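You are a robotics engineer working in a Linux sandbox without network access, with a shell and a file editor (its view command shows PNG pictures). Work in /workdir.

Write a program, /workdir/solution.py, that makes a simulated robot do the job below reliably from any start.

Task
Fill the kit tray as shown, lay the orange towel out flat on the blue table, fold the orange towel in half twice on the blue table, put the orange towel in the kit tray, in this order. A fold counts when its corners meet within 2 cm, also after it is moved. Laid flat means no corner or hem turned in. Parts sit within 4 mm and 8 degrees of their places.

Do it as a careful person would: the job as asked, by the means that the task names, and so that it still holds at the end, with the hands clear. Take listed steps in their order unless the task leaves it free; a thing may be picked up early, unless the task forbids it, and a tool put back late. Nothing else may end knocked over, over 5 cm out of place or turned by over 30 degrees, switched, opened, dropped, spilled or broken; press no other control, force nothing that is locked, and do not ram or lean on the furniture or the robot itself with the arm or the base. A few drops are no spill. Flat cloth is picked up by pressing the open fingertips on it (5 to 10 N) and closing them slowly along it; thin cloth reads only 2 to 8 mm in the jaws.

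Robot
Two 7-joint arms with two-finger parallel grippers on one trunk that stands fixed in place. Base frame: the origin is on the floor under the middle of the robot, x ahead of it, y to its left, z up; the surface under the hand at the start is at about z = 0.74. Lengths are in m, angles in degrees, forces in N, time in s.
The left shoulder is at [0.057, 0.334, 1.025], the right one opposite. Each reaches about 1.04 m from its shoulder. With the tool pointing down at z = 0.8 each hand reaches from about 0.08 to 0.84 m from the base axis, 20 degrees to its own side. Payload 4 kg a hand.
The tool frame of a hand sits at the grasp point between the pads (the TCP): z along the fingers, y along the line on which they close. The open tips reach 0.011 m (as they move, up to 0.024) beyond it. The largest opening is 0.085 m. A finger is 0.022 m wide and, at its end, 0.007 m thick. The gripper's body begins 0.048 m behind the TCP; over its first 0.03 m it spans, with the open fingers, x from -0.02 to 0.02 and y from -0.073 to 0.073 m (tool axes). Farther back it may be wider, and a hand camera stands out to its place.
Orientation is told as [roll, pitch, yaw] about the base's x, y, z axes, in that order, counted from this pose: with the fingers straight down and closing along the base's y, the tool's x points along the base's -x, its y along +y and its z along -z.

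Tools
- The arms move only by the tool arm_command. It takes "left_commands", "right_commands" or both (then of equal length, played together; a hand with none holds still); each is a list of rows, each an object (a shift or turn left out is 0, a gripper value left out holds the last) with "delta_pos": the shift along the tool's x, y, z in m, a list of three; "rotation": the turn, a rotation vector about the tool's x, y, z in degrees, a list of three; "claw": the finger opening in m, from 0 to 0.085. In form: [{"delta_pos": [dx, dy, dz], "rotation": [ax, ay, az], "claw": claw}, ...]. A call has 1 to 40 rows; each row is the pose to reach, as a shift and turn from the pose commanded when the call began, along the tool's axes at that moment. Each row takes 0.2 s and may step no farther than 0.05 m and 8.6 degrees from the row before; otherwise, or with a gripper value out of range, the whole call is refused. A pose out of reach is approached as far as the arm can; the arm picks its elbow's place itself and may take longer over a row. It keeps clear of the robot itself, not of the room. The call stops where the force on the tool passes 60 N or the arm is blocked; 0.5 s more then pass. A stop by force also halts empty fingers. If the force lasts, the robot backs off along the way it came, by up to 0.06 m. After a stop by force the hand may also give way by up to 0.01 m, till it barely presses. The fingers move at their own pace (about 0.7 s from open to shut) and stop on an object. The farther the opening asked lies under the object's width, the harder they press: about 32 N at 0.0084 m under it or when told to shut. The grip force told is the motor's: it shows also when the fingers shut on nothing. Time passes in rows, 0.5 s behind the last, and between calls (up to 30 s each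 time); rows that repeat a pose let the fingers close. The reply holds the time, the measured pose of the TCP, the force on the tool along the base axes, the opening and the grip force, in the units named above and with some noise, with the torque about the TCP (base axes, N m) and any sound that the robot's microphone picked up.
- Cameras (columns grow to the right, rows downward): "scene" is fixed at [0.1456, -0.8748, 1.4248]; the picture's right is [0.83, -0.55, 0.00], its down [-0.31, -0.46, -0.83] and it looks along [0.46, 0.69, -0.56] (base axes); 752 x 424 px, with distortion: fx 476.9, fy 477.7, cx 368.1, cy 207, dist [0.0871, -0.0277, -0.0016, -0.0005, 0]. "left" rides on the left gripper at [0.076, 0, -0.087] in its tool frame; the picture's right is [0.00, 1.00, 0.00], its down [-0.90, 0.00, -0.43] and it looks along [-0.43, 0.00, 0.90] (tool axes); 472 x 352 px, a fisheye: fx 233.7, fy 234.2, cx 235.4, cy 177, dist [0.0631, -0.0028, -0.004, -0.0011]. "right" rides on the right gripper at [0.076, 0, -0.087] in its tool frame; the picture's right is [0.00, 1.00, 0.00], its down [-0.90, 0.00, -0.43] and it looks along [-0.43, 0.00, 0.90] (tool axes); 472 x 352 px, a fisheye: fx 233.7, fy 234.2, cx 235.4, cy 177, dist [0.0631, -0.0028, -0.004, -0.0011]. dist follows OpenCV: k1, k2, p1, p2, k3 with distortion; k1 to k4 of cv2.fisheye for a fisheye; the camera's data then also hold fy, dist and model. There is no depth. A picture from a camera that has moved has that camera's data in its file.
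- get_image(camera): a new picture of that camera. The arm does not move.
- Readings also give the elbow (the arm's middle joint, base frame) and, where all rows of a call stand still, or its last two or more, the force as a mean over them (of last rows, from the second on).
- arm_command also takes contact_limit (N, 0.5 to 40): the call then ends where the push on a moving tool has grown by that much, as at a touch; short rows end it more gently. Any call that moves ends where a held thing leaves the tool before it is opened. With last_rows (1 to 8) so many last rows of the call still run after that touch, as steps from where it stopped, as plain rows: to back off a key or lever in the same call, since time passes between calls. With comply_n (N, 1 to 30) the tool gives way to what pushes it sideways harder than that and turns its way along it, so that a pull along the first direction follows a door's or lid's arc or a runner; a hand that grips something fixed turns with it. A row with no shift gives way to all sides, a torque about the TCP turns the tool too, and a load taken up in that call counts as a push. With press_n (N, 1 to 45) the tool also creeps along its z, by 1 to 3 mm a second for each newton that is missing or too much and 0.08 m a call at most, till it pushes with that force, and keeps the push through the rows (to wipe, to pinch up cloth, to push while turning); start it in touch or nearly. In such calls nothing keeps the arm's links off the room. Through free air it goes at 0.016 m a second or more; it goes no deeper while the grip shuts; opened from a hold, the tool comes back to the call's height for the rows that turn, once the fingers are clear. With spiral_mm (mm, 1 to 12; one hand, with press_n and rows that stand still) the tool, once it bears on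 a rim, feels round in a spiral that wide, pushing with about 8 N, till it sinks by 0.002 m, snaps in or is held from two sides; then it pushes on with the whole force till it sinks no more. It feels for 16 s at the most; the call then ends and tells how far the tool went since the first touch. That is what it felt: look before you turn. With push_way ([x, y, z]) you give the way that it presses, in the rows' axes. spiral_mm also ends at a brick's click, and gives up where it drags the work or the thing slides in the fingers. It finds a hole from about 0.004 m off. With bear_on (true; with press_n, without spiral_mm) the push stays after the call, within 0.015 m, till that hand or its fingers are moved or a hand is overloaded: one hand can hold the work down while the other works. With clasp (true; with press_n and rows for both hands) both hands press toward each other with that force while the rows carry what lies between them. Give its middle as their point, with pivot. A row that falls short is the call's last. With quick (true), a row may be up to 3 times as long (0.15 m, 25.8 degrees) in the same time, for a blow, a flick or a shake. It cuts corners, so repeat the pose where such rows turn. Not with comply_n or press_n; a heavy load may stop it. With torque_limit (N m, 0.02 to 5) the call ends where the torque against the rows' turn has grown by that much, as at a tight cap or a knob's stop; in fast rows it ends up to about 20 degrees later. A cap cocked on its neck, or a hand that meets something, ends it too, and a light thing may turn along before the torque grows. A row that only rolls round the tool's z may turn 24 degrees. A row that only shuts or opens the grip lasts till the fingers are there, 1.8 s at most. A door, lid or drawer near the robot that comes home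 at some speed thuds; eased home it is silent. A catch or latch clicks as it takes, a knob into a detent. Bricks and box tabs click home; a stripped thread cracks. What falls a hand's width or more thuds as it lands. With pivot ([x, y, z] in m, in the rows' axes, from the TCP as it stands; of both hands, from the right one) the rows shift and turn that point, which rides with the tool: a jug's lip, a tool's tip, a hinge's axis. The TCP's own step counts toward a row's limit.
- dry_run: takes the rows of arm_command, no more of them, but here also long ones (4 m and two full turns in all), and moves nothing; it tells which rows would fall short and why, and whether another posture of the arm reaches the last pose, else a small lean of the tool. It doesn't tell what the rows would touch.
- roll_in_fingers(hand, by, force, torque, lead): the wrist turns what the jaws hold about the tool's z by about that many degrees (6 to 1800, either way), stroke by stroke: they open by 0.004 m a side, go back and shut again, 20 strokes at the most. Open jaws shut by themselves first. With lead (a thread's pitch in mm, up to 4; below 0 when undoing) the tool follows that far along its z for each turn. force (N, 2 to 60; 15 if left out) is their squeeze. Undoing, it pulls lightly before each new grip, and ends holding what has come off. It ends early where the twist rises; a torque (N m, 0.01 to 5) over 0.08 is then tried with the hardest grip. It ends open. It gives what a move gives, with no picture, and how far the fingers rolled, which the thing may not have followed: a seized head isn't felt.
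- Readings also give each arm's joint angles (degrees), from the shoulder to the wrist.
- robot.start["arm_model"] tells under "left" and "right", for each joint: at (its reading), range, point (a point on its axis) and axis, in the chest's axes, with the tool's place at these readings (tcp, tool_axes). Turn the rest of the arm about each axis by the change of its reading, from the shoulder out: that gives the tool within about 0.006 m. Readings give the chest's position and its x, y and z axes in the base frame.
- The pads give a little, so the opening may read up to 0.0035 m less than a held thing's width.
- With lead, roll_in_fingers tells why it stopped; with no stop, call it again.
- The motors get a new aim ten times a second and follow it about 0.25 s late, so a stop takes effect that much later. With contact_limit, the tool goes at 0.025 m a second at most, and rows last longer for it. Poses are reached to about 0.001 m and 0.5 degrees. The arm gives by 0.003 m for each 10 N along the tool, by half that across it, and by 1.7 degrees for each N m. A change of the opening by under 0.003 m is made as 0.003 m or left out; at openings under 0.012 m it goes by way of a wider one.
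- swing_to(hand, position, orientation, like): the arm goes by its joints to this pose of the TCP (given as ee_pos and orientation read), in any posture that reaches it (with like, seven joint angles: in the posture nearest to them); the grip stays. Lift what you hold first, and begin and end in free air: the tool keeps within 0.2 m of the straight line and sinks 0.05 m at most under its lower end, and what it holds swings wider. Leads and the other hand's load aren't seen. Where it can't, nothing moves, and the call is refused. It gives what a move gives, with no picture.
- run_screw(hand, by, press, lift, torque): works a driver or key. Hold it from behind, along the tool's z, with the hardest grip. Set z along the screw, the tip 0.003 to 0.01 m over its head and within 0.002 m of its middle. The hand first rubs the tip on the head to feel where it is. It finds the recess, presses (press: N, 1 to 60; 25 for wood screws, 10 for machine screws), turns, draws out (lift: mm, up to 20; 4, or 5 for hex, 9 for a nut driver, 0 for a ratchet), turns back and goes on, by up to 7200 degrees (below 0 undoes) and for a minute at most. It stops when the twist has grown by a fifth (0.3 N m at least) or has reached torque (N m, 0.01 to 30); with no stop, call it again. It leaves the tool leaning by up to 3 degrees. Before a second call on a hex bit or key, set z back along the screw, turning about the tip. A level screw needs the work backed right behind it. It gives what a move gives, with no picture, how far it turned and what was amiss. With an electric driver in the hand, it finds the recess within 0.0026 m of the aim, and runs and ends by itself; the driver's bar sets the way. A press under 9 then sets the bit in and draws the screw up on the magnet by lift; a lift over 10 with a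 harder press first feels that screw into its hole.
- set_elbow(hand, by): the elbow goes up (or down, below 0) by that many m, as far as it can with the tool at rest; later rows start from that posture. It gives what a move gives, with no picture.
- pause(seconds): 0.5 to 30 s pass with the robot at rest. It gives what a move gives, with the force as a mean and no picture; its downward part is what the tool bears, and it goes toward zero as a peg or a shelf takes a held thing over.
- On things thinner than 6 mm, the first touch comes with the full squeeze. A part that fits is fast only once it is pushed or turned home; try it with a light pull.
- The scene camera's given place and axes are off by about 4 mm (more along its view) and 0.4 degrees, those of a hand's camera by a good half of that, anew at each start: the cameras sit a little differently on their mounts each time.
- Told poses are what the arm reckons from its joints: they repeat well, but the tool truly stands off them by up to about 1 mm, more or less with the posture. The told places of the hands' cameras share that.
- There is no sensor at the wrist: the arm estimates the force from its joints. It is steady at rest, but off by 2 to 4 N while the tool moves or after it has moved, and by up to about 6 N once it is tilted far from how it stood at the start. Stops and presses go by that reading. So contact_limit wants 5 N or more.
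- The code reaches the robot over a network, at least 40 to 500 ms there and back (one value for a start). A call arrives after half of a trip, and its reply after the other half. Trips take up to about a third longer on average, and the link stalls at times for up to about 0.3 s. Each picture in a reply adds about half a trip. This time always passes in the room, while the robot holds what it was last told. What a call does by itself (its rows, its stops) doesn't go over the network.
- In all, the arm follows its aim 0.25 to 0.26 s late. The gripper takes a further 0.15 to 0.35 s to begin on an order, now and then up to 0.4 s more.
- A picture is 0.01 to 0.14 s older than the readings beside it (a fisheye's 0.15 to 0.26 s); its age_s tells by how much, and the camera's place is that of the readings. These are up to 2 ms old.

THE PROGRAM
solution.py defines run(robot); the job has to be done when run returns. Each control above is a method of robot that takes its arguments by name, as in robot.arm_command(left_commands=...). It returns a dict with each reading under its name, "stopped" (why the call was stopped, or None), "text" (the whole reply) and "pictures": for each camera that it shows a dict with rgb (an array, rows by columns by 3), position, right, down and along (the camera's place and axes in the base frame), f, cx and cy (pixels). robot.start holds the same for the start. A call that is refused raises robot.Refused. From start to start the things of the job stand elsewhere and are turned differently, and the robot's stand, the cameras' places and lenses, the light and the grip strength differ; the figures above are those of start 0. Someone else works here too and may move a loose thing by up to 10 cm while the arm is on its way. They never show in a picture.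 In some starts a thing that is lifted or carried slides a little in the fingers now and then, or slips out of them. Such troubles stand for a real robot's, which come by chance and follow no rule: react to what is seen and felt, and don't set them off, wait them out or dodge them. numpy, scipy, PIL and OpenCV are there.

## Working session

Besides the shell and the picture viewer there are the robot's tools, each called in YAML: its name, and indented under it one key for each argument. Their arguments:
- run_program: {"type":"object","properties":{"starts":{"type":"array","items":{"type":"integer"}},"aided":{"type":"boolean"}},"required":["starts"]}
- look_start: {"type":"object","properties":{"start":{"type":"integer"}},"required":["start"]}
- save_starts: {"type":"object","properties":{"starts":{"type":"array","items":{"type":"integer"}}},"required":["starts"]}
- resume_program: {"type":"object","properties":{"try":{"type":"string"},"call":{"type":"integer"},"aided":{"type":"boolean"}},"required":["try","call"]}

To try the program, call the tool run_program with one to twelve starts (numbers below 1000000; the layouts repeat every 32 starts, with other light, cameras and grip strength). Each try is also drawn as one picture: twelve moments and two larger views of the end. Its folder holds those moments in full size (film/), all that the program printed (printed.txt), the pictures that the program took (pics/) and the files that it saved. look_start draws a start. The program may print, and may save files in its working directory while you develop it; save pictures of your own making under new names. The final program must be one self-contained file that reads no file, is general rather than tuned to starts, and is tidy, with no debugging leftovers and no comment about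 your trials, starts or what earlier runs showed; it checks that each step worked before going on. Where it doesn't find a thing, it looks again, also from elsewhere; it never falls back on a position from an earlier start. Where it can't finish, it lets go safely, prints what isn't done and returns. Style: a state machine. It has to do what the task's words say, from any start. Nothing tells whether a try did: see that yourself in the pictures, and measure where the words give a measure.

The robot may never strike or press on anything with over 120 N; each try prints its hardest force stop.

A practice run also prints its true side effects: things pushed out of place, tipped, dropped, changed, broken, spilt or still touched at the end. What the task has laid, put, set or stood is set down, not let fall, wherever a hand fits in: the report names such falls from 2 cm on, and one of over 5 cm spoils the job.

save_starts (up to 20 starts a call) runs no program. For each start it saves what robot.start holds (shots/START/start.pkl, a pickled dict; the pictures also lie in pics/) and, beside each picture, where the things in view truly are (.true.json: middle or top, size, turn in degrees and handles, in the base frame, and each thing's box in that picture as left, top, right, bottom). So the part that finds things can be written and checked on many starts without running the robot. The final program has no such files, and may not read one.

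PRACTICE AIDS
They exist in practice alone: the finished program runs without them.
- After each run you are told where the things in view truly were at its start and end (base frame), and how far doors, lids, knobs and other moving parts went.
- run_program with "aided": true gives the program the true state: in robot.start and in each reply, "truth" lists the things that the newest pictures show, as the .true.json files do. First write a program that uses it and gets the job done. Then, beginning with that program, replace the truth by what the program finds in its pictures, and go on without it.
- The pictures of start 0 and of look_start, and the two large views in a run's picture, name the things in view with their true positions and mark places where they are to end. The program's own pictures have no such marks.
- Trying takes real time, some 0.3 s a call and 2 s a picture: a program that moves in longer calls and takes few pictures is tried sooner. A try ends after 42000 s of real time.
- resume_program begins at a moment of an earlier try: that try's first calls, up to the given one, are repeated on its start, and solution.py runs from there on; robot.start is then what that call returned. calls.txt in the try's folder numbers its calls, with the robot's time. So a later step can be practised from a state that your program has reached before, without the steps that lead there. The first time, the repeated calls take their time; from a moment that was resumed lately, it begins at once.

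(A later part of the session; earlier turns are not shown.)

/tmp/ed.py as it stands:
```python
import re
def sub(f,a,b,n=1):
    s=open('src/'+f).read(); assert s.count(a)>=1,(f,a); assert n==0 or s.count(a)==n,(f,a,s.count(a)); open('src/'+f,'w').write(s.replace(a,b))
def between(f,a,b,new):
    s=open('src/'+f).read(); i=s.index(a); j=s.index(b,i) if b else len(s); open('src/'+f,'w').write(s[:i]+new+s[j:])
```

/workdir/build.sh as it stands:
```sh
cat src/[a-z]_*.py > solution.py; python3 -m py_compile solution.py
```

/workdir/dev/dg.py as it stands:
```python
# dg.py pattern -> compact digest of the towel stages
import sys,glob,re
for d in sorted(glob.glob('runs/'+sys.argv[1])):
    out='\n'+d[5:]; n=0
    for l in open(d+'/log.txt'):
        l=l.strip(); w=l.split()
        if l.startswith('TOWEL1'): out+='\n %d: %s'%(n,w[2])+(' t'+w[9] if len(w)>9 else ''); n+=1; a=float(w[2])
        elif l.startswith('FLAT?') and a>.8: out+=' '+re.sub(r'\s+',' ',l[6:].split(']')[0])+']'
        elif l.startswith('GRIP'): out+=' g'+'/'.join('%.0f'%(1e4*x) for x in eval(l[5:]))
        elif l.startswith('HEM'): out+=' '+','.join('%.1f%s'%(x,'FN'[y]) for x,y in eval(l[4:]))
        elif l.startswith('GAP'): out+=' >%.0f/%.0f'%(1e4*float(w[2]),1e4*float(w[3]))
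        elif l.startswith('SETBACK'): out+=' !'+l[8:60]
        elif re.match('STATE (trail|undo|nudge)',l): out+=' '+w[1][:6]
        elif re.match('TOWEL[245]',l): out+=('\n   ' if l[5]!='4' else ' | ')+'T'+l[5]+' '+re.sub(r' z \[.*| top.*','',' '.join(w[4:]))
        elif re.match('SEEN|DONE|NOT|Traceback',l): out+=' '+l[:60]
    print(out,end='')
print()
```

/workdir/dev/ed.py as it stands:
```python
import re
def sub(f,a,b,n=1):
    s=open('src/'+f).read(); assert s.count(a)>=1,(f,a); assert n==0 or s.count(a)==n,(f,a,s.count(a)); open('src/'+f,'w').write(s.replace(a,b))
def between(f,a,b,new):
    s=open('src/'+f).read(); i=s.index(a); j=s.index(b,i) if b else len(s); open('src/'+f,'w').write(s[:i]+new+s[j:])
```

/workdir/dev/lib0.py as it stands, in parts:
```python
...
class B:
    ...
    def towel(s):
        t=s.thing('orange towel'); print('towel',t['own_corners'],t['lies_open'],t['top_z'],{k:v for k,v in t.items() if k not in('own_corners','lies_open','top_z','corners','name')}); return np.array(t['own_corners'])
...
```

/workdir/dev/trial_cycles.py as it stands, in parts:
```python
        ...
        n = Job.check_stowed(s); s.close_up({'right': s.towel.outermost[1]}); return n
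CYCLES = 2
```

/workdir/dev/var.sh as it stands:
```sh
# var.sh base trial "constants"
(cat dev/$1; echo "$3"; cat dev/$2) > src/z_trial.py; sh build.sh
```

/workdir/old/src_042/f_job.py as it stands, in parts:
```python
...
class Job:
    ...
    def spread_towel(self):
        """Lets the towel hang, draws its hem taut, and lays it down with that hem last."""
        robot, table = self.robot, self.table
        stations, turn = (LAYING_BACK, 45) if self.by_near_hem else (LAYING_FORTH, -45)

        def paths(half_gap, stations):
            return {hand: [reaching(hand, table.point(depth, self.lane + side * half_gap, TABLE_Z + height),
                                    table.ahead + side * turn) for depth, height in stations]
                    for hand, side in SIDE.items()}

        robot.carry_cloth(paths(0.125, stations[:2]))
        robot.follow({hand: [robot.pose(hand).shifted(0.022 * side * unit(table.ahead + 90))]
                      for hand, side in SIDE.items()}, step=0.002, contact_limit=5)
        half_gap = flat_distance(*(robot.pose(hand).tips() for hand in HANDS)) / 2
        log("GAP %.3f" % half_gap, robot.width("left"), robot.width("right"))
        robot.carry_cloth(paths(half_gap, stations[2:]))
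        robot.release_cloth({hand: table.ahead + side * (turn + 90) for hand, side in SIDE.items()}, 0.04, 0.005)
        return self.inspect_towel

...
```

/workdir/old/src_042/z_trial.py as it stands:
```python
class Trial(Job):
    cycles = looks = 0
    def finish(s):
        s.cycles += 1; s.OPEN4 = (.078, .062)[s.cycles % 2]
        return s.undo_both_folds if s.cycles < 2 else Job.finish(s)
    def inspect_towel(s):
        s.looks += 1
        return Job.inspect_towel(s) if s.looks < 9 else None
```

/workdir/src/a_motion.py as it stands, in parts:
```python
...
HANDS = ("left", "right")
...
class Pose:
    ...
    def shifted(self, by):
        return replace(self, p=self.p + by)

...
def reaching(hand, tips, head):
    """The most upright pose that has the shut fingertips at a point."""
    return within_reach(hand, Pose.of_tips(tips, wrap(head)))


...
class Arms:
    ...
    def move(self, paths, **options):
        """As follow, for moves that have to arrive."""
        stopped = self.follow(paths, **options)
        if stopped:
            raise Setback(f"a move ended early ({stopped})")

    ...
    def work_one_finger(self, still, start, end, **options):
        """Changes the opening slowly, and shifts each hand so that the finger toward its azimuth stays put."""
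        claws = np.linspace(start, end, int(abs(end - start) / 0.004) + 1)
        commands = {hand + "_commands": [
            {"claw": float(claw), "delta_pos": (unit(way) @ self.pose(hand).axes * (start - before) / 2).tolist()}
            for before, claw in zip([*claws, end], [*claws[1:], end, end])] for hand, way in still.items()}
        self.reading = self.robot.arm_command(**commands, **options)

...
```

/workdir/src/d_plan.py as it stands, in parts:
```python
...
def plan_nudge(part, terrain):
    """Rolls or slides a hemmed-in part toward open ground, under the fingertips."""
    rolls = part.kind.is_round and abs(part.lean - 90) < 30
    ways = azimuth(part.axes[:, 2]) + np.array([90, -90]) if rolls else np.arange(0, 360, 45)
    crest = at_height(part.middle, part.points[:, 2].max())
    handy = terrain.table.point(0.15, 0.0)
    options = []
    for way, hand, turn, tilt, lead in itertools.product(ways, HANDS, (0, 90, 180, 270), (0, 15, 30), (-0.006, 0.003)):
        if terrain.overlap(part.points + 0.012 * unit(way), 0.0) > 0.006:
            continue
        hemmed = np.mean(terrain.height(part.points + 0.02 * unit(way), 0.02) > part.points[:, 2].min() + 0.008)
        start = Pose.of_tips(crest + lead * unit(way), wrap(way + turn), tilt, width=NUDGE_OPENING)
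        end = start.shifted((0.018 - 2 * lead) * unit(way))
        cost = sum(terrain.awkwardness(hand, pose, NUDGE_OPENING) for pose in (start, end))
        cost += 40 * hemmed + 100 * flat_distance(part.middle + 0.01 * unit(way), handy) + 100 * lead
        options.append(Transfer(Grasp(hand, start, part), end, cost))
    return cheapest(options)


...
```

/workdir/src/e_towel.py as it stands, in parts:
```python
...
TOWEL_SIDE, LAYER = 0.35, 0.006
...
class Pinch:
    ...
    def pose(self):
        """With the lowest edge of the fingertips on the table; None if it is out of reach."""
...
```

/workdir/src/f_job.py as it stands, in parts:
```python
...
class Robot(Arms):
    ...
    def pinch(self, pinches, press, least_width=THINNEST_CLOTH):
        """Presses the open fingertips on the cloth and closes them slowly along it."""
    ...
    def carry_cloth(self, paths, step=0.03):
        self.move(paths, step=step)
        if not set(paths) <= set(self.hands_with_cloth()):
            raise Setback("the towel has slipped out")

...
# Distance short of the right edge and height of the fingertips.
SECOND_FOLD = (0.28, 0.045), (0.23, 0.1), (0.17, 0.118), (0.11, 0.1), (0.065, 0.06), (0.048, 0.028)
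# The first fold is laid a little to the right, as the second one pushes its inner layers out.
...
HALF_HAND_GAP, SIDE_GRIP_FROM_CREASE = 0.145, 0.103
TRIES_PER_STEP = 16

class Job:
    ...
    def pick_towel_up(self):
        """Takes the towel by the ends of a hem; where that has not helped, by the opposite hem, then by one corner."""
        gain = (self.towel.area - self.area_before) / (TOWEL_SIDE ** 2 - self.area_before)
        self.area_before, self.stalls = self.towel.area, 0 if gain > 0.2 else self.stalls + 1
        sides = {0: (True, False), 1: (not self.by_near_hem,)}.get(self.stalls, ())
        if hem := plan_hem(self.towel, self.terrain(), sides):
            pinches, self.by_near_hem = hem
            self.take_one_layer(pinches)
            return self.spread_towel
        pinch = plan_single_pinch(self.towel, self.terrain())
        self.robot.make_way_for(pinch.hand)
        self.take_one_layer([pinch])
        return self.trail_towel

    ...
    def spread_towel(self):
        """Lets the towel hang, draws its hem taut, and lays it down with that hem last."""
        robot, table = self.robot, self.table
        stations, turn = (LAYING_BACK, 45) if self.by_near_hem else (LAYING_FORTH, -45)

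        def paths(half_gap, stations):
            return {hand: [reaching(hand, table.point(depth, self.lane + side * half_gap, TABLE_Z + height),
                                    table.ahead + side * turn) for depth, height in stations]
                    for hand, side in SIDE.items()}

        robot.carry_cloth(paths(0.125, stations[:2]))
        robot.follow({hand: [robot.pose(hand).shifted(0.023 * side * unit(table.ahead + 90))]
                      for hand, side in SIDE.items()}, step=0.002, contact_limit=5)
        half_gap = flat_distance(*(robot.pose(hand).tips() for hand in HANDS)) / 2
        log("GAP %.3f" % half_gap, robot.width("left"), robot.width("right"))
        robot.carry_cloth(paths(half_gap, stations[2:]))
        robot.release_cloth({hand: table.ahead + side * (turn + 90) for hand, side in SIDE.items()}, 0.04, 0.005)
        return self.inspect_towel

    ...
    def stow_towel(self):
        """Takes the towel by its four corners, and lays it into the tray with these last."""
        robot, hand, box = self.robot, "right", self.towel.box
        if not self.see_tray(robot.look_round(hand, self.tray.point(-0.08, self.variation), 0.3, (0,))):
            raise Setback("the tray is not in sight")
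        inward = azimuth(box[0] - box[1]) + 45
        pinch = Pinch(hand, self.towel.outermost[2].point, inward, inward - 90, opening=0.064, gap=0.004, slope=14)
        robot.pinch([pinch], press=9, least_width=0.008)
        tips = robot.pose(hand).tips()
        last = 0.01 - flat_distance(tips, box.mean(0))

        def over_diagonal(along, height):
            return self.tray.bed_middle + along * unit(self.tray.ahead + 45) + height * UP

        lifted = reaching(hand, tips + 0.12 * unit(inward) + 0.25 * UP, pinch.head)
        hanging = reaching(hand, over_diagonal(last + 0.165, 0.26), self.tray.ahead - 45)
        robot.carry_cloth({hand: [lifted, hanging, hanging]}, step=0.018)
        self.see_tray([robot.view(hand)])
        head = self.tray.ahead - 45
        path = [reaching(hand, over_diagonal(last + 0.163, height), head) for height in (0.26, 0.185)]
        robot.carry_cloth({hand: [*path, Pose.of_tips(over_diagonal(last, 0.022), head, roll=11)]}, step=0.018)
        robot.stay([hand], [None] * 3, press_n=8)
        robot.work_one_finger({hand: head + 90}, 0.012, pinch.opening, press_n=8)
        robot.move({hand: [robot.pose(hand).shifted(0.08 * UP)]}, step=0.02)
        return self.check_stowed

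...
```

View /workdir/view/a.png

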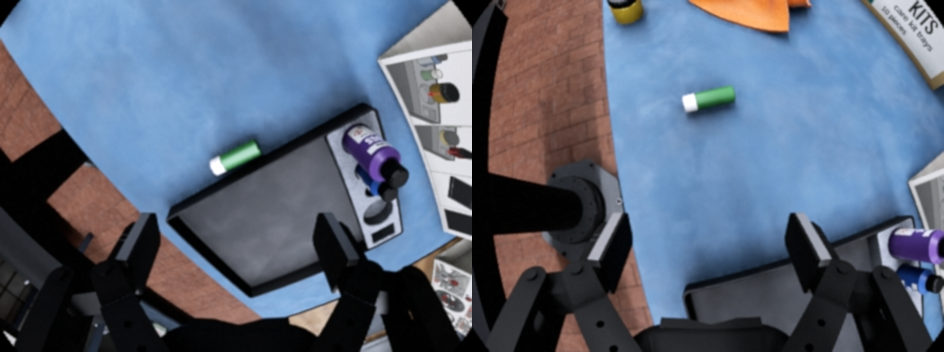

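```bash
cd /workdir && cat > /tmp/e3.py <<'E'
exec(open('dev/ed.py').read())
F='f_job.py'
sub('d_plan.py','''    for way, hand, turn, tilt, lead in itertools.product(ways, HANDS, (0, 90, 180, 270), (0, 15, 30), (-0.006, 0.003)):
''','''    leads = -0.006, -0.002, 0.002  # of the fingertips over the part's crest
    for way, hand, turn, tilt, lead in itertools.product(ways, HANDS, (0, 90, 180, 270), (0, 15, 30), leads):
''')
sub('d_plan.py','(0.018 - 2 * lead)','(0.012 - 2 * lead)')
sub('d_plan.py','+ 100 * lead','+ 400 * lead')
sub(F,'TRIES_PER_STEP = 16','TRIES_PER_STEP = 30')
sub(F,'0.023 * side','0.022 * side')
sub(F,'(0.048, 0.028)','(0.05, 0.028)')
sub(F,'''        self.area_before, self.stalls = self.towel.area, 0 if gain > 0.2 else self.stalls + 1
''','''        self.area_before = max(self.area_before, min(self.towel.area, 0.97 * TOWEL_SIDE ** 2))
        self.stalls = 0 if gain > 0.2 else self.stalls + 1
''')
sub(F,'opening=0.064, gap=0.004, slope=14','opening=0.082, gap=0.004, slope=8')
sub(F,'press=9, least','press=12, least')
between(F,'        path = [reaching(hand, over_diagonal(last + 0.163','        robot.move({hand: [robot.pose(hand).shifted(0.08','''        stations = (last + 0.163, 0.26), (last + 0.163, 0.185), (last, 0.029)
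        robot.carry_cloth({hand: [reaching(hand, over_diagonal(*station), head) for station in stations]}, step=0.018)
        robot.work_one_finger({hand: head + 90}, 0.012, pinch.opening)
''')
sub('z_trial.py','CYCLES = 2','CYCLES = 1')
E
python3 /tmp/e3.py; sh build.sh
```

```text
Traceback (most recent call last):
  File "/tmp/e3.py", line 22, in <module>
    sub('z_trial.py','CYCLES = 2','CYCLES = 1')
    ~~~^^^^^^^^^^^^^^^^^^^^^^^^^^^^^^^^^^^^^^^^
  File "<string>", line 3, in sub
AssertionError: ('z_trial.py', 'CYCLES = 2')
```

run_program:
  starts: [54,55,56,57,58,59,60,61,62,63,49,65]
  aided: true

```text
start 54: the program ran to its end; ended at 47 s after 24 calls; force stops 0; side effects: none; picture: runs/049_start54/film.png
truly, at the start (base frame, m): gloss bottle middle [0.564, 0.503, 0.798], turned 42.0 degrees; rain repellent bottle middle [0.431, 0.039, 0.783], turned -162.0 degrees; scent vial middle [0.722, 0.331, 0.773], turned 173.0 degrees; wax pot middle [0.441, 0.295, 0.764], turned 84.0 degrees; applicator block middle [0.435, 0.13, 0.766], turned 73.0 degrees; orange towel middle [0.661, 0.164, 0.759], its own corners [[0.724, 0.226, 0.743], [0.72, 0.072, 0.743], [0.623, 0.039, 0.743], [0.618, 0.335, 0.743]], 36% lying open; blue table top [0.744, -0.06, 0.74], turned -90.0 degrees; kit tray top [0.545, -0.395, 0.744], turned -90.0 degrees
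truly, at the end (base frame, m): gloss bottle middle [0.564, 0.503, 0.798], turned 42.0 degrees; rain repellent bottle middle [0.431, 0.039, 0.783], turned -162.0 degrees; scent vial middle [0.722, 0.331, 0.773], turned 173.0 degrees; wax pot middle [0.441, 0.295, 0.764], turned 84.0 degrees; applicator block middle [0.435, 0.13, 0.766], turned 73.0 degrees; orange towel middle [0.661, 0.164, 0.759], its own corners [[0.724, 0.225, 0.743], [0.721, 0.073, 0.743], [0.623, 0.039, 0.743], [0.618, 0.335, 0.743]], 35% lying open; blue table top [0.744, -0.06, 0.74], turned -90.0 degrees; kit tray top [0.545, -0.395, 0.744], turned -90.0 degrees; kit carton middle [0.98, 0.06, 0.8], turned -73.0 degrees; folded t-shirt middle [0.615, 0.928, 0.769], turned -89.0 degrees; folded t-shirt middle [0.611, 0.918, 0.749], turned -91.0 degrees

start 55: the program ran to its end; ended at 44 s after 24 calls; force stops 0; side effects: none; picture: runs/049_start55/film.png
truly, at the start (base frame, m): gloss bottle middle [0.514, 0.444, 0.798], turned 134.0 degrees; rain repellent bottle middle [0.441, 0.14, 0.783], turned 80.0 degrees; scent vial middle [0.749, 0.282, 0.773], turned 19.0 degrees; wax pot middle [0.445, 0.034, 0.764], turned -64.0 degrees; applicator block middle [0.513, 0.298, 0.766], turned 84.0 degrees; orange towel middle [0.616, 0.044, 0.76], its own corners [[0.663, 0.132, 0.743], [0.714, -0.007, 0.745], [0.637, -0.095, 0.76], [0.492, 0.169, 0.743]], 36% lying open; blue table top [0.744, -0.11, 0.74], turned -90.0 degrees; kit tray top [0.545, -0.445, 0.744], turned -90.0 degrees
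truly, at the end (base frame, m): gloss bottle middle [0.514, 0.444, 0.798], turned 134.0 degrees; rain repellent bottle middle [0.441, 0.14, 0.783], turned 80.0 degrees; scent vial middle [0.749, 0.282, 0.773], turned 19.0 degrees; wax pot middle [0.445, 0.034, 0.764], turned -64.0 degrees; applicator block middle [0.513, 0.298, 0.766], turned 84.0 degrees; orange towel middle [0.616, 0.044, 0.76], its own corners [[0.663, 0.132, 0.743], [0.714, -0.007, 0.745], [0.637, -0.095, 0.76], [0.492, 0.169, 0.743]], 36% lying open; blue table top [0.744, -0.11, 0.74], turned -90.0 degrees; kit tray top [0.545, -0.445, 0.744], turned -90.0 degrees; kit carton middle [0.98, 0.01, 0.8], turned -73.0 degrees; folded t-shirt middle [0.615, 0.878, 0.769], turned -89.0 degrees; folded t-shirt middle [0.611, 0.868, 0.749], turned -91.0 degrees; kit tray middle [0.58, -0.445, 0.756], turned -90.0 degrees

start 56: the program ran to its end; ended at 45 s after 24 calls; force stops 0; side effects: none; picture: runs/049_start56/film.png
truly, at the start (base frame, m): gloss bottle middle [0.407, 0.291, 0.798], turned 96.0 degrees; rain repellent bottle middle [0.626, 0.417, 0.783], turned 86.0 degrees; scent vial middle [0.423, 0.41, 0.773], turned -96.0 degrees; wax pot middle [0.444, 0.22, 0.764], turned -79.0 degrees; applicator block middle [0.731, 0.197, 0.766], turned 101.0 degrees; orange towel middle [0.668, 0.114, 0.759], its own corners [[0.709, 0.177, 0.743], [0.752, 0.041, 0.743], [0.653, -0.019, 0.743], [0.564, 0.273, 0.743]], 39% lying open; blue table top [0.744, -0.11, 0.74], turned -90.0 degrees; kit tray top [0.545, -0.445, 0.744], turned -90.0 degrees; kit tray middle [0.58, -0.445, 0.756], turned -90.0 degrees
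truly, at the end (base frame, m): gloss bottle middle [0.407, 0.291, 0.798], turned 96.0 degrees; rain repellent bottle middle [0.626, 0.417, 0.783], turned 86.0 degrees; scent vial middle [0.423, 0.41, 0.773], turned -96.0 degrees; wax pot middle [0.444, 0.22, 0.764], turned -79.0 degrees; applicator block middle [0.731, 0.197, 0.766], turned 101.0 degrees; orange towel middle [0.668, 0.113, 0.758], its own corners [[0.709, 0.177, 0.743], [0.753, 0.041, 0.743], [0.651, -0.021, 0.743], [0.564, 0.273, 0.743]], 39% lying open; blue table top [0.744, -0.11, 0.74], turned -90.0 degrees; kit tray top [0.545, -0.445, 0.744], turned -90.0 degrees; kit carton middle [0.98, 0.01, 0.8], turned -73.0 degrees; folded t-shirt middle [0.615, 0.878, 0.769], turned -89.0 degrees; folded t-shirt middle [0.611, 0.868, 0.749], turned -91.0 degrees

start 57: the program ran to its end; ended at 51 s after 24 calls; force stops 0; side effects: none; picture: runs/049_start57/film.png
truly, at the start (base frame, m): gloss bottle middle [0.427, 0.054, 0.798], turned 81.0 degrees; rain repellent bottle middle [0.698, 0.248, 0.783], turned 53.0 degrees; scent vial middle [0.5, 0.331, 0.773], turned 112.0 degrees; wax pot middle [0.461, 0.197, 0.764], turned -92.0 degrees; applicator block middle [0.625, 0.281, 0.766], turned 77.0 degrees; orange towel middle [0.609, 0.004, 0.76], its own corners [[0.646, 0.087, 0.745], [0.71, -0.039, 0.747], [0.64, -0.121, 0.743], [0.486, 0.13, 0.743]], 35% lying open; blue table top [0.744, -0.16, 0.74], turned -90.0 degrees; kit tray top [0.545, -0.495, 0.744], turned -90.0 degrees; kit tray middle [0.58, -0.495, 0.756], turned -90.0 degrees
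truly, at the end (base frame, m): gloss bottle middle [0.427, 0.054, 0.798], turned 81.0 degrees; rain repellent bottle middle [0.698, 0.248, 0.783], turned 53.0 degrees; scent vial middle [0.5, 0.331, 0.773], turned 112.0 degrees; wax pot middle [0.461, 0.197, 0.764], turned -92.0 degrees; applicator block middle [0.625, 0.281, 0.766], turned 77.0 degrees; orange towel middle [0.609, 0.003, 0.759], its own corners [[0.646, 0.086, 0.745], [0.709, -0.04, 0.746], [0.638, -0.124, 0.743], [0.486, 0.13, 0.743]], 35% lying open; blue table top [0.744, -0.16, 0.74], turned -90.0 degrees; kit tray top [0.545, -0.495, 0.744], turned -90.0 degrees; kit carton middle [0.98, -0.04, 0.8], turned -73.0 degrees; folded t-shirt middle [0.615, 0.828, 0.769], turned -89.0 degrees; folded t-shirt middle [0.611, 0.818, 0.749], turned -91.0 degrees; kit tray middle [0.58, -0.495, 0.756], turned -90.0 degrees

start 58: the program ran to its end; ended at 55 s after 25 calls; force stops 0; side effects: none; picture: runs/049_start58/film.png
truly, at the start (base frame, m): gloss bottle middle [0.648, 0.336, 0.798], turned 19.0 degrees; rain repellent bottle middle [0.733, 0.221, 0.783], turned -126.0 degrees; scent vial middle [0.492, 0.215, 0.773], turned -178.0 degrees; wax pot middle [0.548, 0.293, 0.764], turned 170.0 degrees; applicator block middle [0.718, 0.338, 0.766], turned 46.0 degrees; orange towel middle [0.739, 0.081, 0.759], its own corners [[0.779, 0.163, 0.743], [0.833, 0.027, 0.749], [0.762, -0.043, 0.743], [0.625, 0.218, 0.743]], 35% lying open; blue table top [0.844, -0.11, 0.74], turned -90.0 degrees; kit tray top [0.645, -0.445, 0.744], turned -90.0 degrees
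truly, at the end (base frame, m): gloss bottle middle [0.648, 0.336, 0.798], turned 19.0 degrees; rain repellent bottle middle [0.733, 0.221, 0.783], turned -126.0 degrees; scent vial middle [0.492, 0.215, 0.773], turned -178.0 degrees; wax pot middle [0.548, 0.293, 0.764], turned 170.0 degrees; applicator block middle [0.718, 0.338, 0.766], turned 46.0 degrees; orange towel middle [0.737, 0.079, 0.758], its own corners [[0.781, 0.162, 0.743], [0.832, 0.025, 0.748], [0.745, -0.057, 0.743], [0.625, 0.218, 0.743]], 37% lying open; blue table top [0.844, -0.11, 0.74], turned -90.0 degrees; kit tray top [0.645, -0.445, 0.744], turned -90.0 degrees; kit carton middle [1.08, 0.01, 0.8], turned -73.0 degrees; kit tray middle [0.68, -0.445, 0.756], turned -90.0 degrees; folded t-shirt middle [0.715, 0.878, 0.769], turned -89.0 degrees; folded t-shirt middle [0.711, 0.868, 0.749], turned -91.0 degrees

start 59: the program ran to its end; ended at 50 s after 24 calls; force stops 0; side effects: none; picture: runs/049_start59/film.png
truly, at the start (base frame, m): gloss bottle middle [0.526, 0.003, 0.798], turned -28.0 degrees; rain repellent bottle middle [0.54, 0.327, 0.783], turned -66.0 degrees; scent vial middle [0.693, 0.419, 0.773], turned 64.0 degrees; wax pot middle [0.636, 0.338, 0.764], turned -131.0 degrees; applicator block middle [0.468, 0.2, 0.766], turned -153.0 degrees; orange towel middle [0.683, 0.106, 0.76], its own corners [[0.719, 0.189, 0.743], [0.781, 0.057, 0.747], [0.699, -0.025, 0.743], [0.564, 0.206, 0.743]], 34% lying open; blue table top [0.794, -0.06, 0.74], turned -90.0 degrees; kit tray top [0.595, -0.395, 0.744], turned -90.0 degrees
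truly, at the end (base frame, m): gloss bottle middle [0.526, 0.003, 0.798], turned -28.0 degrees; rain repellent bottle middle [0.54, 0.327, 0.783], turned -66.0 degrees; scent vial middle [0.693, 0.419, 0.773], turned 64.0 degrees; wax pot middle [0.636, 0.338, 0.764], turned -131.0 degrees; applicator block middle [0.468, 0.2, 0.766], turned -153.0 degrees; orange towel middle [0.683, 0.106, 0.76], its own corners [[0.72, 0.189, 0.743], [0.781, 0.058, 0.746], [0.699, -0.025, 0.743], [0.564, 0.206, 0.743]], 34% lying open; blue table top [0.794, -0.06, 0.74], turned -90.0 degrees; kit tray top [0.595, -0.395, 0.744], turned -90.0 degrees; kit carton middle [1.03, 0.06, 0.8], turned -73.0 degrees; leaflet middle [0.952, -0.335, 0.873], turned -77.0 degrees; folded t-shirt middle [0.665, 0.928, 0.769], turned -89.0 degrees; kit tray middle [0.63, -0.395, 0.756], turned -90.0 degrees; folded t-shirt middle [0.661, 0.918, 0.749], turned -91.0 degrees

start 60: the program ran to its end; ended at 49 s after 24 calls; force stops 0; side effects: none; picture: runs/049_start60/film.png
truly, at the start (base frame, m): gloss bottle middle [0.461, 0.426, 0.798], turned 125.0 degrees; rain repellent bottle middle [0.447, 0.243, 0.783], turned -98.0 degrees; scent vial middle [0.53, 0.344, 0.773], turned 124.0 degrees; wax pot middle [0.439, 0.157, 0.764], turned -13.0 degrees; applicator block middle [0.824, 0.368, 0.766], turned 116.0 degrees; orange towel middle [0.633, 0.089, 0.76], its own corners [[0.681, 0.133, 0.743], [0.698, -0.002, 0.748], [0.614, -0.042, 0.757], [0.573, 0.249, 0.743]], 34% lying open; blue table top [0.744, -0.11, 0.74], turned -90.0 degrees; kit tray top [0.545, -0.445, 0.744], turned -90.0 degrees; kit tray middle [0.58, -0.445, 0.756], turned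 -90.0 degrees
truly, at the end (base frame, m): gloss bottle middle [0.461, 0.426, 0.798], turned 125.0 degrees; rain repellent bottle middle [0.447, 0.243, 0.783], turned -98.0 degrees; scent vial middle [0.53, 0.344, 0.773], turned 124.0 degrees; wax pot middle [0.439, 0.157, 0.764], turned -13.0 degrees; applicator block middle [0.824, 0.368, 0.766], turned 116.0 degrees; orange towel middle [0.631, 0.087, 0.758], its own corners [[0.681, 0.133, 0.743], [0.698, -0.002, 0.748], [0.597, -0.046, 0.744], [0.573, 0.249, 0.743]], 36% lying open; blue table top [0.744, -0.11, 0.74], turned -90.0 degrees; kit tray top [0.545, -0.445, 0.744], turned -90.0 degrees; kit carton middle [0.98, 0.01, 0.8], turned -73.0 degrees; folded t-shirt middle [0.615, 0.878, 0.769], turned -89.0 degrees; folded t-shirt middle [0.611, 0.868, 0.749], turned -91.0 degrees; kit tray middle [0.58, -0.445, 0.756], turned -90.0 degrees

start 61: the program ran to its end; ended at 44 s after 24 calls; force stops 0; side effects: none; picture: runs/049_start61/film.png
truly, at the start (base frame, m): gloss bottle middle [0.516, 0.237, 0.798], turned -63.0 degrees; rain repellent bottle middle [0.785, 0.267, 0.783], turned 2.0 degrees; scent vial middle [0.703, 0.244, 0.773], turned -43.0 degrees; wax pot middle [0.489, 0.338, 0.764], turned -160.0 degrees; applicator block middle [0.426, 0.124, 0.766], turned 84.0 degrees; orange towel middle [0.612, 0.015, 0.759], its own corners [[0.654, 0.09, 0.743], [0.7, -0.051, 0.747], [0.602, -0.12, 0.743], [0.517, 0.12, 0.743]], 35% lying open; blue table top [0.744, -0.16, 0.74], turned -90.0 degrees; kit tray top [0.545, -0.495, 0.744], turned -90.0 degrees; kit tray middle [0.58, -0.495, 0.756], turned -90.0 degrees
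truly, at the end (base frame, m): gloss bottle middle [0.516, 0.237, 0.798], turned -63.0 degrees; rain repellent bottle middle [0.785, 0.267, 0.783], turned 2.0 degrees; scent vial middle [0.703, 0.244, 0.773], turned -43.0 degrees; wax pot middle [0.489, 0.338, 0.764], turned -160.0 degrees; applicator block middle [0.426, 0.124, 0.766], turned 84.0 degrees; orange towel middle [0.612, 0.013, 0.759], its own corners [[0.654, 0.088, 0.743], [0.701, -0.051, 0.746], [0.601, -0.122, 0.743], [0.517, 0.12, 0.743]], 36% lying open; blue table top [0.744, -0.16, 0.74], turned -90.0 degrees; kit tray top [0.545, -0.495, 0.744], turned -90.0 degrees; kit carton middle [0.98, -0.04, 0.8], turned -73.0 degrees; folded t-shirt middle [0.615, 0.828, 0.769], turned -89.0 degrees; folded t-shirt middle [0.611, 0.818, 0.749], turned -91.0 degrees; kit tray middle [0.58, -0.495, 0.756], turned -90.0 degrees

start 62: the program ran to its end; ended at 44 s after 24 calls; force stops 0; side effects: none; picture: runs/049_start62/film.png
truly, at the start (base frame, m): gloss bottle middle [0.481, 0.415, 0.798], turned -141.0 degrees; rain repellent bottle middle [0.749, 0.392, 0.783], turned 88.0 degrees; scent vial middle [0.486, 0.116, 0.773], turned -105.0 degrees; wax pot middle [0.693, 0.278, 0.764], turned 45.0 degrees; applicator block middle [0.472, 0.219, 0.766], turned -138.0 degrees; orange towel middle [0.66, 0.089, 0.76], its own corners [[0.702, 0.175, 0.743], [0.758, 0.038, 0.744], [0.669, -0.053, 0.756], [0.548, 0.218, 0.743]], 35% lying open; blue table top [0.794, -0.06, 0.74], turned -90.0 degrees; kit tray top [0.595, -0.395, 0.744], turned -90.0 degrees
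truly, at the end (base frame, m): gloss bottle middle [0.481, 0.415, 0.798], turned -141.0 degrees; rain repellent bottle middle [0.749, 0.392, 0.783], turned 88.0 degrees; scent vial middle [0.486, 0.116, 0.773], turned -105.0 degrees; wax pot middle [0.693, 0.278, 0.764], turned 45.0 degrees; applicator block middle [0.472, 0.219, 0.766], turned -138.0 degrees; orange towel middle [0.66, 0.089, 0.76], its own corners [[0.702, 0.175, 0.743], [0.758, 0.039, 0.743], [0.669, -0.053, 0.756], [0.548, 0.218, 0.743]], 35% lying open; blue table top [0.794, -0.06, 0.74], turned -90.0 degrees; kit tray top [0.595, -0.395, 0.744], turned -90.0 degrees; kit carton middle [1.03, 0.06, 0.8], turned -73.0 degrees; kit tray middle [0.63, -0.395, 0.756], turned -90.0 degrees; folded t-shirt middle [0.665, 0.928, 0.769], turned -89.0 degrees; folded t-shirt middle [0.661, 0.918, 0.749], turned -91.0 degrees

start 63: the program ran to its end; ended at 52 s after 24 calls; force stops 0; side effects: none; picture: runs/049_start63/film.png
truly, at the start (base frame, m): gloss bottle middle [0.482, 0.274, 0.798], turned -113.0 degrees; rain repellent bottle middle [0.544, 0.25, 0.783], turned -94.0 degrees; scent vial middle [0.67, 0.206, 0.773], turned 12.0 degrees; wax pot middle [0.44, 0.11, 0.764], turned -68.0 degrees; applicator block middle [0.566, 0.393, 0.766], turned 18.0 degrees; orange towel middle [0.643, -0.006, 0.76], its own corners [[0.689, 0.038, 0.743], [0.708, -0.099, 0.745], [0.626, -0.136, 0.757], [0.574, 0.157, 0.743]], 35% lying open; blue table top [0.744, -0.16, 0.74], turned -90.0 degrees; kit tray top [0.545, -0.495, 0.744], turned -90.0 degrees; kit tray middle [0.58, -0.495, 0.756], turned -90.0 degrees
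truly, at the end (base frame, m): gloss bottle middle [0.482, 0.274, 0.798], turned -113.0 degrees; rain repellent bottle middle [0.544, 0.25, 0.783], turned -94.0 degrees; scent vial middle [0.67, 0.206, 0.773], turned 12.0 degrees; wax pot middle [0.44, 0.11, 0.764], turned -68.0 degrees; applicator block middle [0.566, 0.393, 0.766], turned 18.0 degrees; orange towel middle [0.641, -0.006, 0.759], its own corners [[0.689, 0.038, 0.743], [0.708, -0.098, 0.744], [0.619, -0.137, 0.743], [0.574, 0.157, 0.743]], 36% lying open; blue table top [0.744, -0.16, 0.74], turned -90.0 degrees; kit tray top [0.545, -0.495, 0.744], turned -90.0 degrees; kit carton middle [0.98, -0.04, 0.8], turned -73.0 degrees; folded t-shirt middle [0.615, 0.828, 0.769], turned -89.0 degrees; folded t-shirt middle [0.611, 0.818, 0.749], turned -91.0 degrees; kit tray middle [0.58, -0.495, 0.756], turned -90.0 degrees

start 49: the program ran to its end; ended at 46 s after 24 calls; force stops 0; side effects: none; picture: runs/049_start49/film.png
truly, at the start (base frame, m): gloss bottle middle [0.651, 0.308, 0.798], turned -83.0 degrees; rain repellent bottle middle [0.529, 0.196, 0.783], turned 178.0 degrees; scent vial middle [0.717, 0.123, 0.773], turned -160.0 degrees; wax pot middle [0.503, 0.105, 0.764], turned -97.0 degrees; applicator block middle [0.739, 0.393, 0.766], turned -135.0 degrees; orange towel middle [0.706, -0.001, 0.76], its own corners [[0.722, 0.058, 0.743], [0.811, -0.032, 0.748], [0.75, -0.125, 0.743], [0.57, 0.11, 0.743]], 35% lying open; blue table top [0.794, -0.16, 0.74], turned -90.0 degrees; kit tray top [0.595, -0.495, 0.744], turned -90.0 degrees; kit tray middle [0.63, -0.495, 0.756], turned -90.0 degrees
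truly, at the end (base frame, m): gloss bottle middle [0.651, 0.308, 0.798], turned -83.0 degrees; rain repellent bottle middle [0.529, 0.196, 0.783], turned 178.0 degrees; scent vial middle [0.717, 0.123, 0.773], turned -160.0 degrees; wax pot middle [0.503, 0.105, 0.764], turned -97.0 degrees; applicator block middle [0.739, 0.393, 0.766], turned -135.0 degrees; orange towel middle [0.706, -0.002, 0.76], its own corners [[0.722, 0.058, 0.743], [0.81, -0.033, 0.747], [0.75, -0.126, 0.743], [0.57, 0.11, 0.743]], 35% lying open; blue table top [0.794, -0.16, 0.74], turned -90.0 degrees; kit tray top [0.595, -0.495, 0.744], turned -90.0 degrees; kit carton middle [1.03, -0.04, 0.8], turned -73.0 degrees; folded t-shirt middle [0.665, 0.828, 0.769], turned -89.0 degrees; folded t-shirt middle [0.661, 0.818, 0.749], turned -91.0 degrees; kit tray middle [0.63, -0.495, 0.756], turned -90.0 degrees

start 65: the program ran to its end; ended at 45 s after 24 calls; force stops 0; side effects: none; picture: runs/049_start65/film.png
truly, at the start (base frame, m): gloss bottle middle [0.679, 0.176, 0.798], turned -85.0 degrees; rain repellent bottle middle [0.47, 0.203, 0.783], turned 141.0 degrees; scent vial middle [0.654, 0.234, 0.773], turned 0.0 degrees; wax pot middle [0.427, 0.044, 0.764], turned -146.0 degrees; applicator block middle [0.468, 0.277, 0.766], turned 45.0 degrees; orange towel middle [0.589, 0.009, 0.759], its own corners [[0.638, 0.081, 0.744], [0.676, -0.061, 0.744], [0.561, -0.133, 0.752], [0.501, 0.169, 0.743]], 37% lying open; blue table top [0.744, -0.16, 0.74], turned -90.0 degrees; kit tray top [0.545, -0.495, 0.744], turned -90.0 degrees; kit tray middle [0.58, -0.495, 0.756], turned -90.0 degrees
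truly, at the end (base frame, m): gloss bottle middle [0.679, 0.176, 0.798], turned -85.0 degrees; rain repellent bottle middle [0.47, 0.203, 0.783], turned 141.0 degrees; scent vial middle [0.654, 0.234, 0.773], turned 0.0 degrees; wax pot middle [0.427, 0.044, 0.764], turned -146.0 degrees; applicator block middle [0.468, 0.277, 0.766], turned 45.0 degrees; orange towel middle [0.589, 0.009, 0.759], its own corners [[0.638, 0.081, 0.744], [0.676, -0.061, 0.744], [0.561, -0.133, 0.752], [0.501, 0.169, 0.743]], 37% lying open; blue table top [0.744, -0.16, 0.74], turned -90.0 degrees; kit tray top [0.545, -0.495, 0.744], turned -90.0 degrees; folded t-shirt middle [0.615, 0.828, 0.769], turned -89.0 degrees; folded t-shirt middle [0.611, 0.818, 0.749], turned -91.0 degrees; kit carton middle [0.98, -0.04, 0.8], turned -73.0 degrees; kit tray middle [0.58, -0.495, 0.756], turned -90.0 degrees
```

```bash
cd /workdir && python3 dev/dg.py "049_*" | cut -c1-260
```

```text
049_start49 | T4 219 251 (-97 82) (-52 -98) (-253 119) MAX 296
049_start54 | T4 212 256 (106 -112) (61 -204) (-152 2) MAX 296
049_start55 | T4 225 247 (53 104) (-30 227) (-205 221) MAX 301
049_start56 | T4 257 232 (71 -123) (-12 -203) (-162 62) MAX 305
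049_start57 | T4 202 254 (-97 102) (-44 -99) (-263 98) MAX 294
049_start58 | T4 199 266 (-114 92) (-27 -96) (-275 64) MAX 295
049_start59 | T4 223 246 (-82 120) (-68 -94) (-238 112) MAX 268
049_start60 | T4 200 250 (35 86) (-69 174) (-227 187) MAX 294
049_start61 | T4 254 221 (-61 135) (-90 -79) (-201 150) MAX 255
049_start62 | T4 244 218 (88 92) (30 228) (-125 269) MAX 297
049_start63 | T4 194 273 (23 87) (-95 159) (-260 145) MAX 298
049_start65 | T4 223 277 (-69 217) (48 127) (-231 204) MAX 308
```

```bash
cd /workdir && sed 's/CYCLES = 2/CYCLES = 1/' dev/trial_cycles.py > src/z_trial.py && sh build.sh && cat src/z_trial.py && wc -l solution.py src/*.py && python3 -c "import ast;ast.parse(open('solution.py').read())"
```

```text
class Trial(Job):
    """Full job; then undoes and repeats once (undoing also the first fold)."""
    cycles = looks = 0; undone = False
    def close_up(s, corners):
        r = s.robot; r.look({hand: r.viewpoint(hand, c.point, 0.17) for hand, c in corners.items()}); log('CLOSE', len(corners))
    def finish(s):
        s.cycles += 1; log('DONE')
        return s.undo_both_folds if s.cycles < CYCLES else Job.finish(s)
    def inspect_towel(s):
        s.looks += 1
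        return Job.inspect_towel(s) if s.looks < 9 else None
    def check_first_fold(s):
        n = Job.check_first_fold(s)
        if s.cycles and not s.undone: s.undone = True; return s.undo_first_fold
        return n
    def check_second_fold(s):
        n = Job.check_second_fold(s); s.close_up({'right': s.towel.outermost[2]}); return n
    def check_stowed(s):
        n = Job.check_stowed(s); s.close_up({'right': s.towel.outermost[1]}); return n
CYCLES = 1
  1865 solution.py
   245 src/a_motion.py
   116 src/b_view.py
   368 src/c_things.py
   281 src/d_plan.py
   200 src/e_towel.py
   568 src/f_job.py
    67 src/z_debug.py
    20 src/z_trial.py
  3730 total
```

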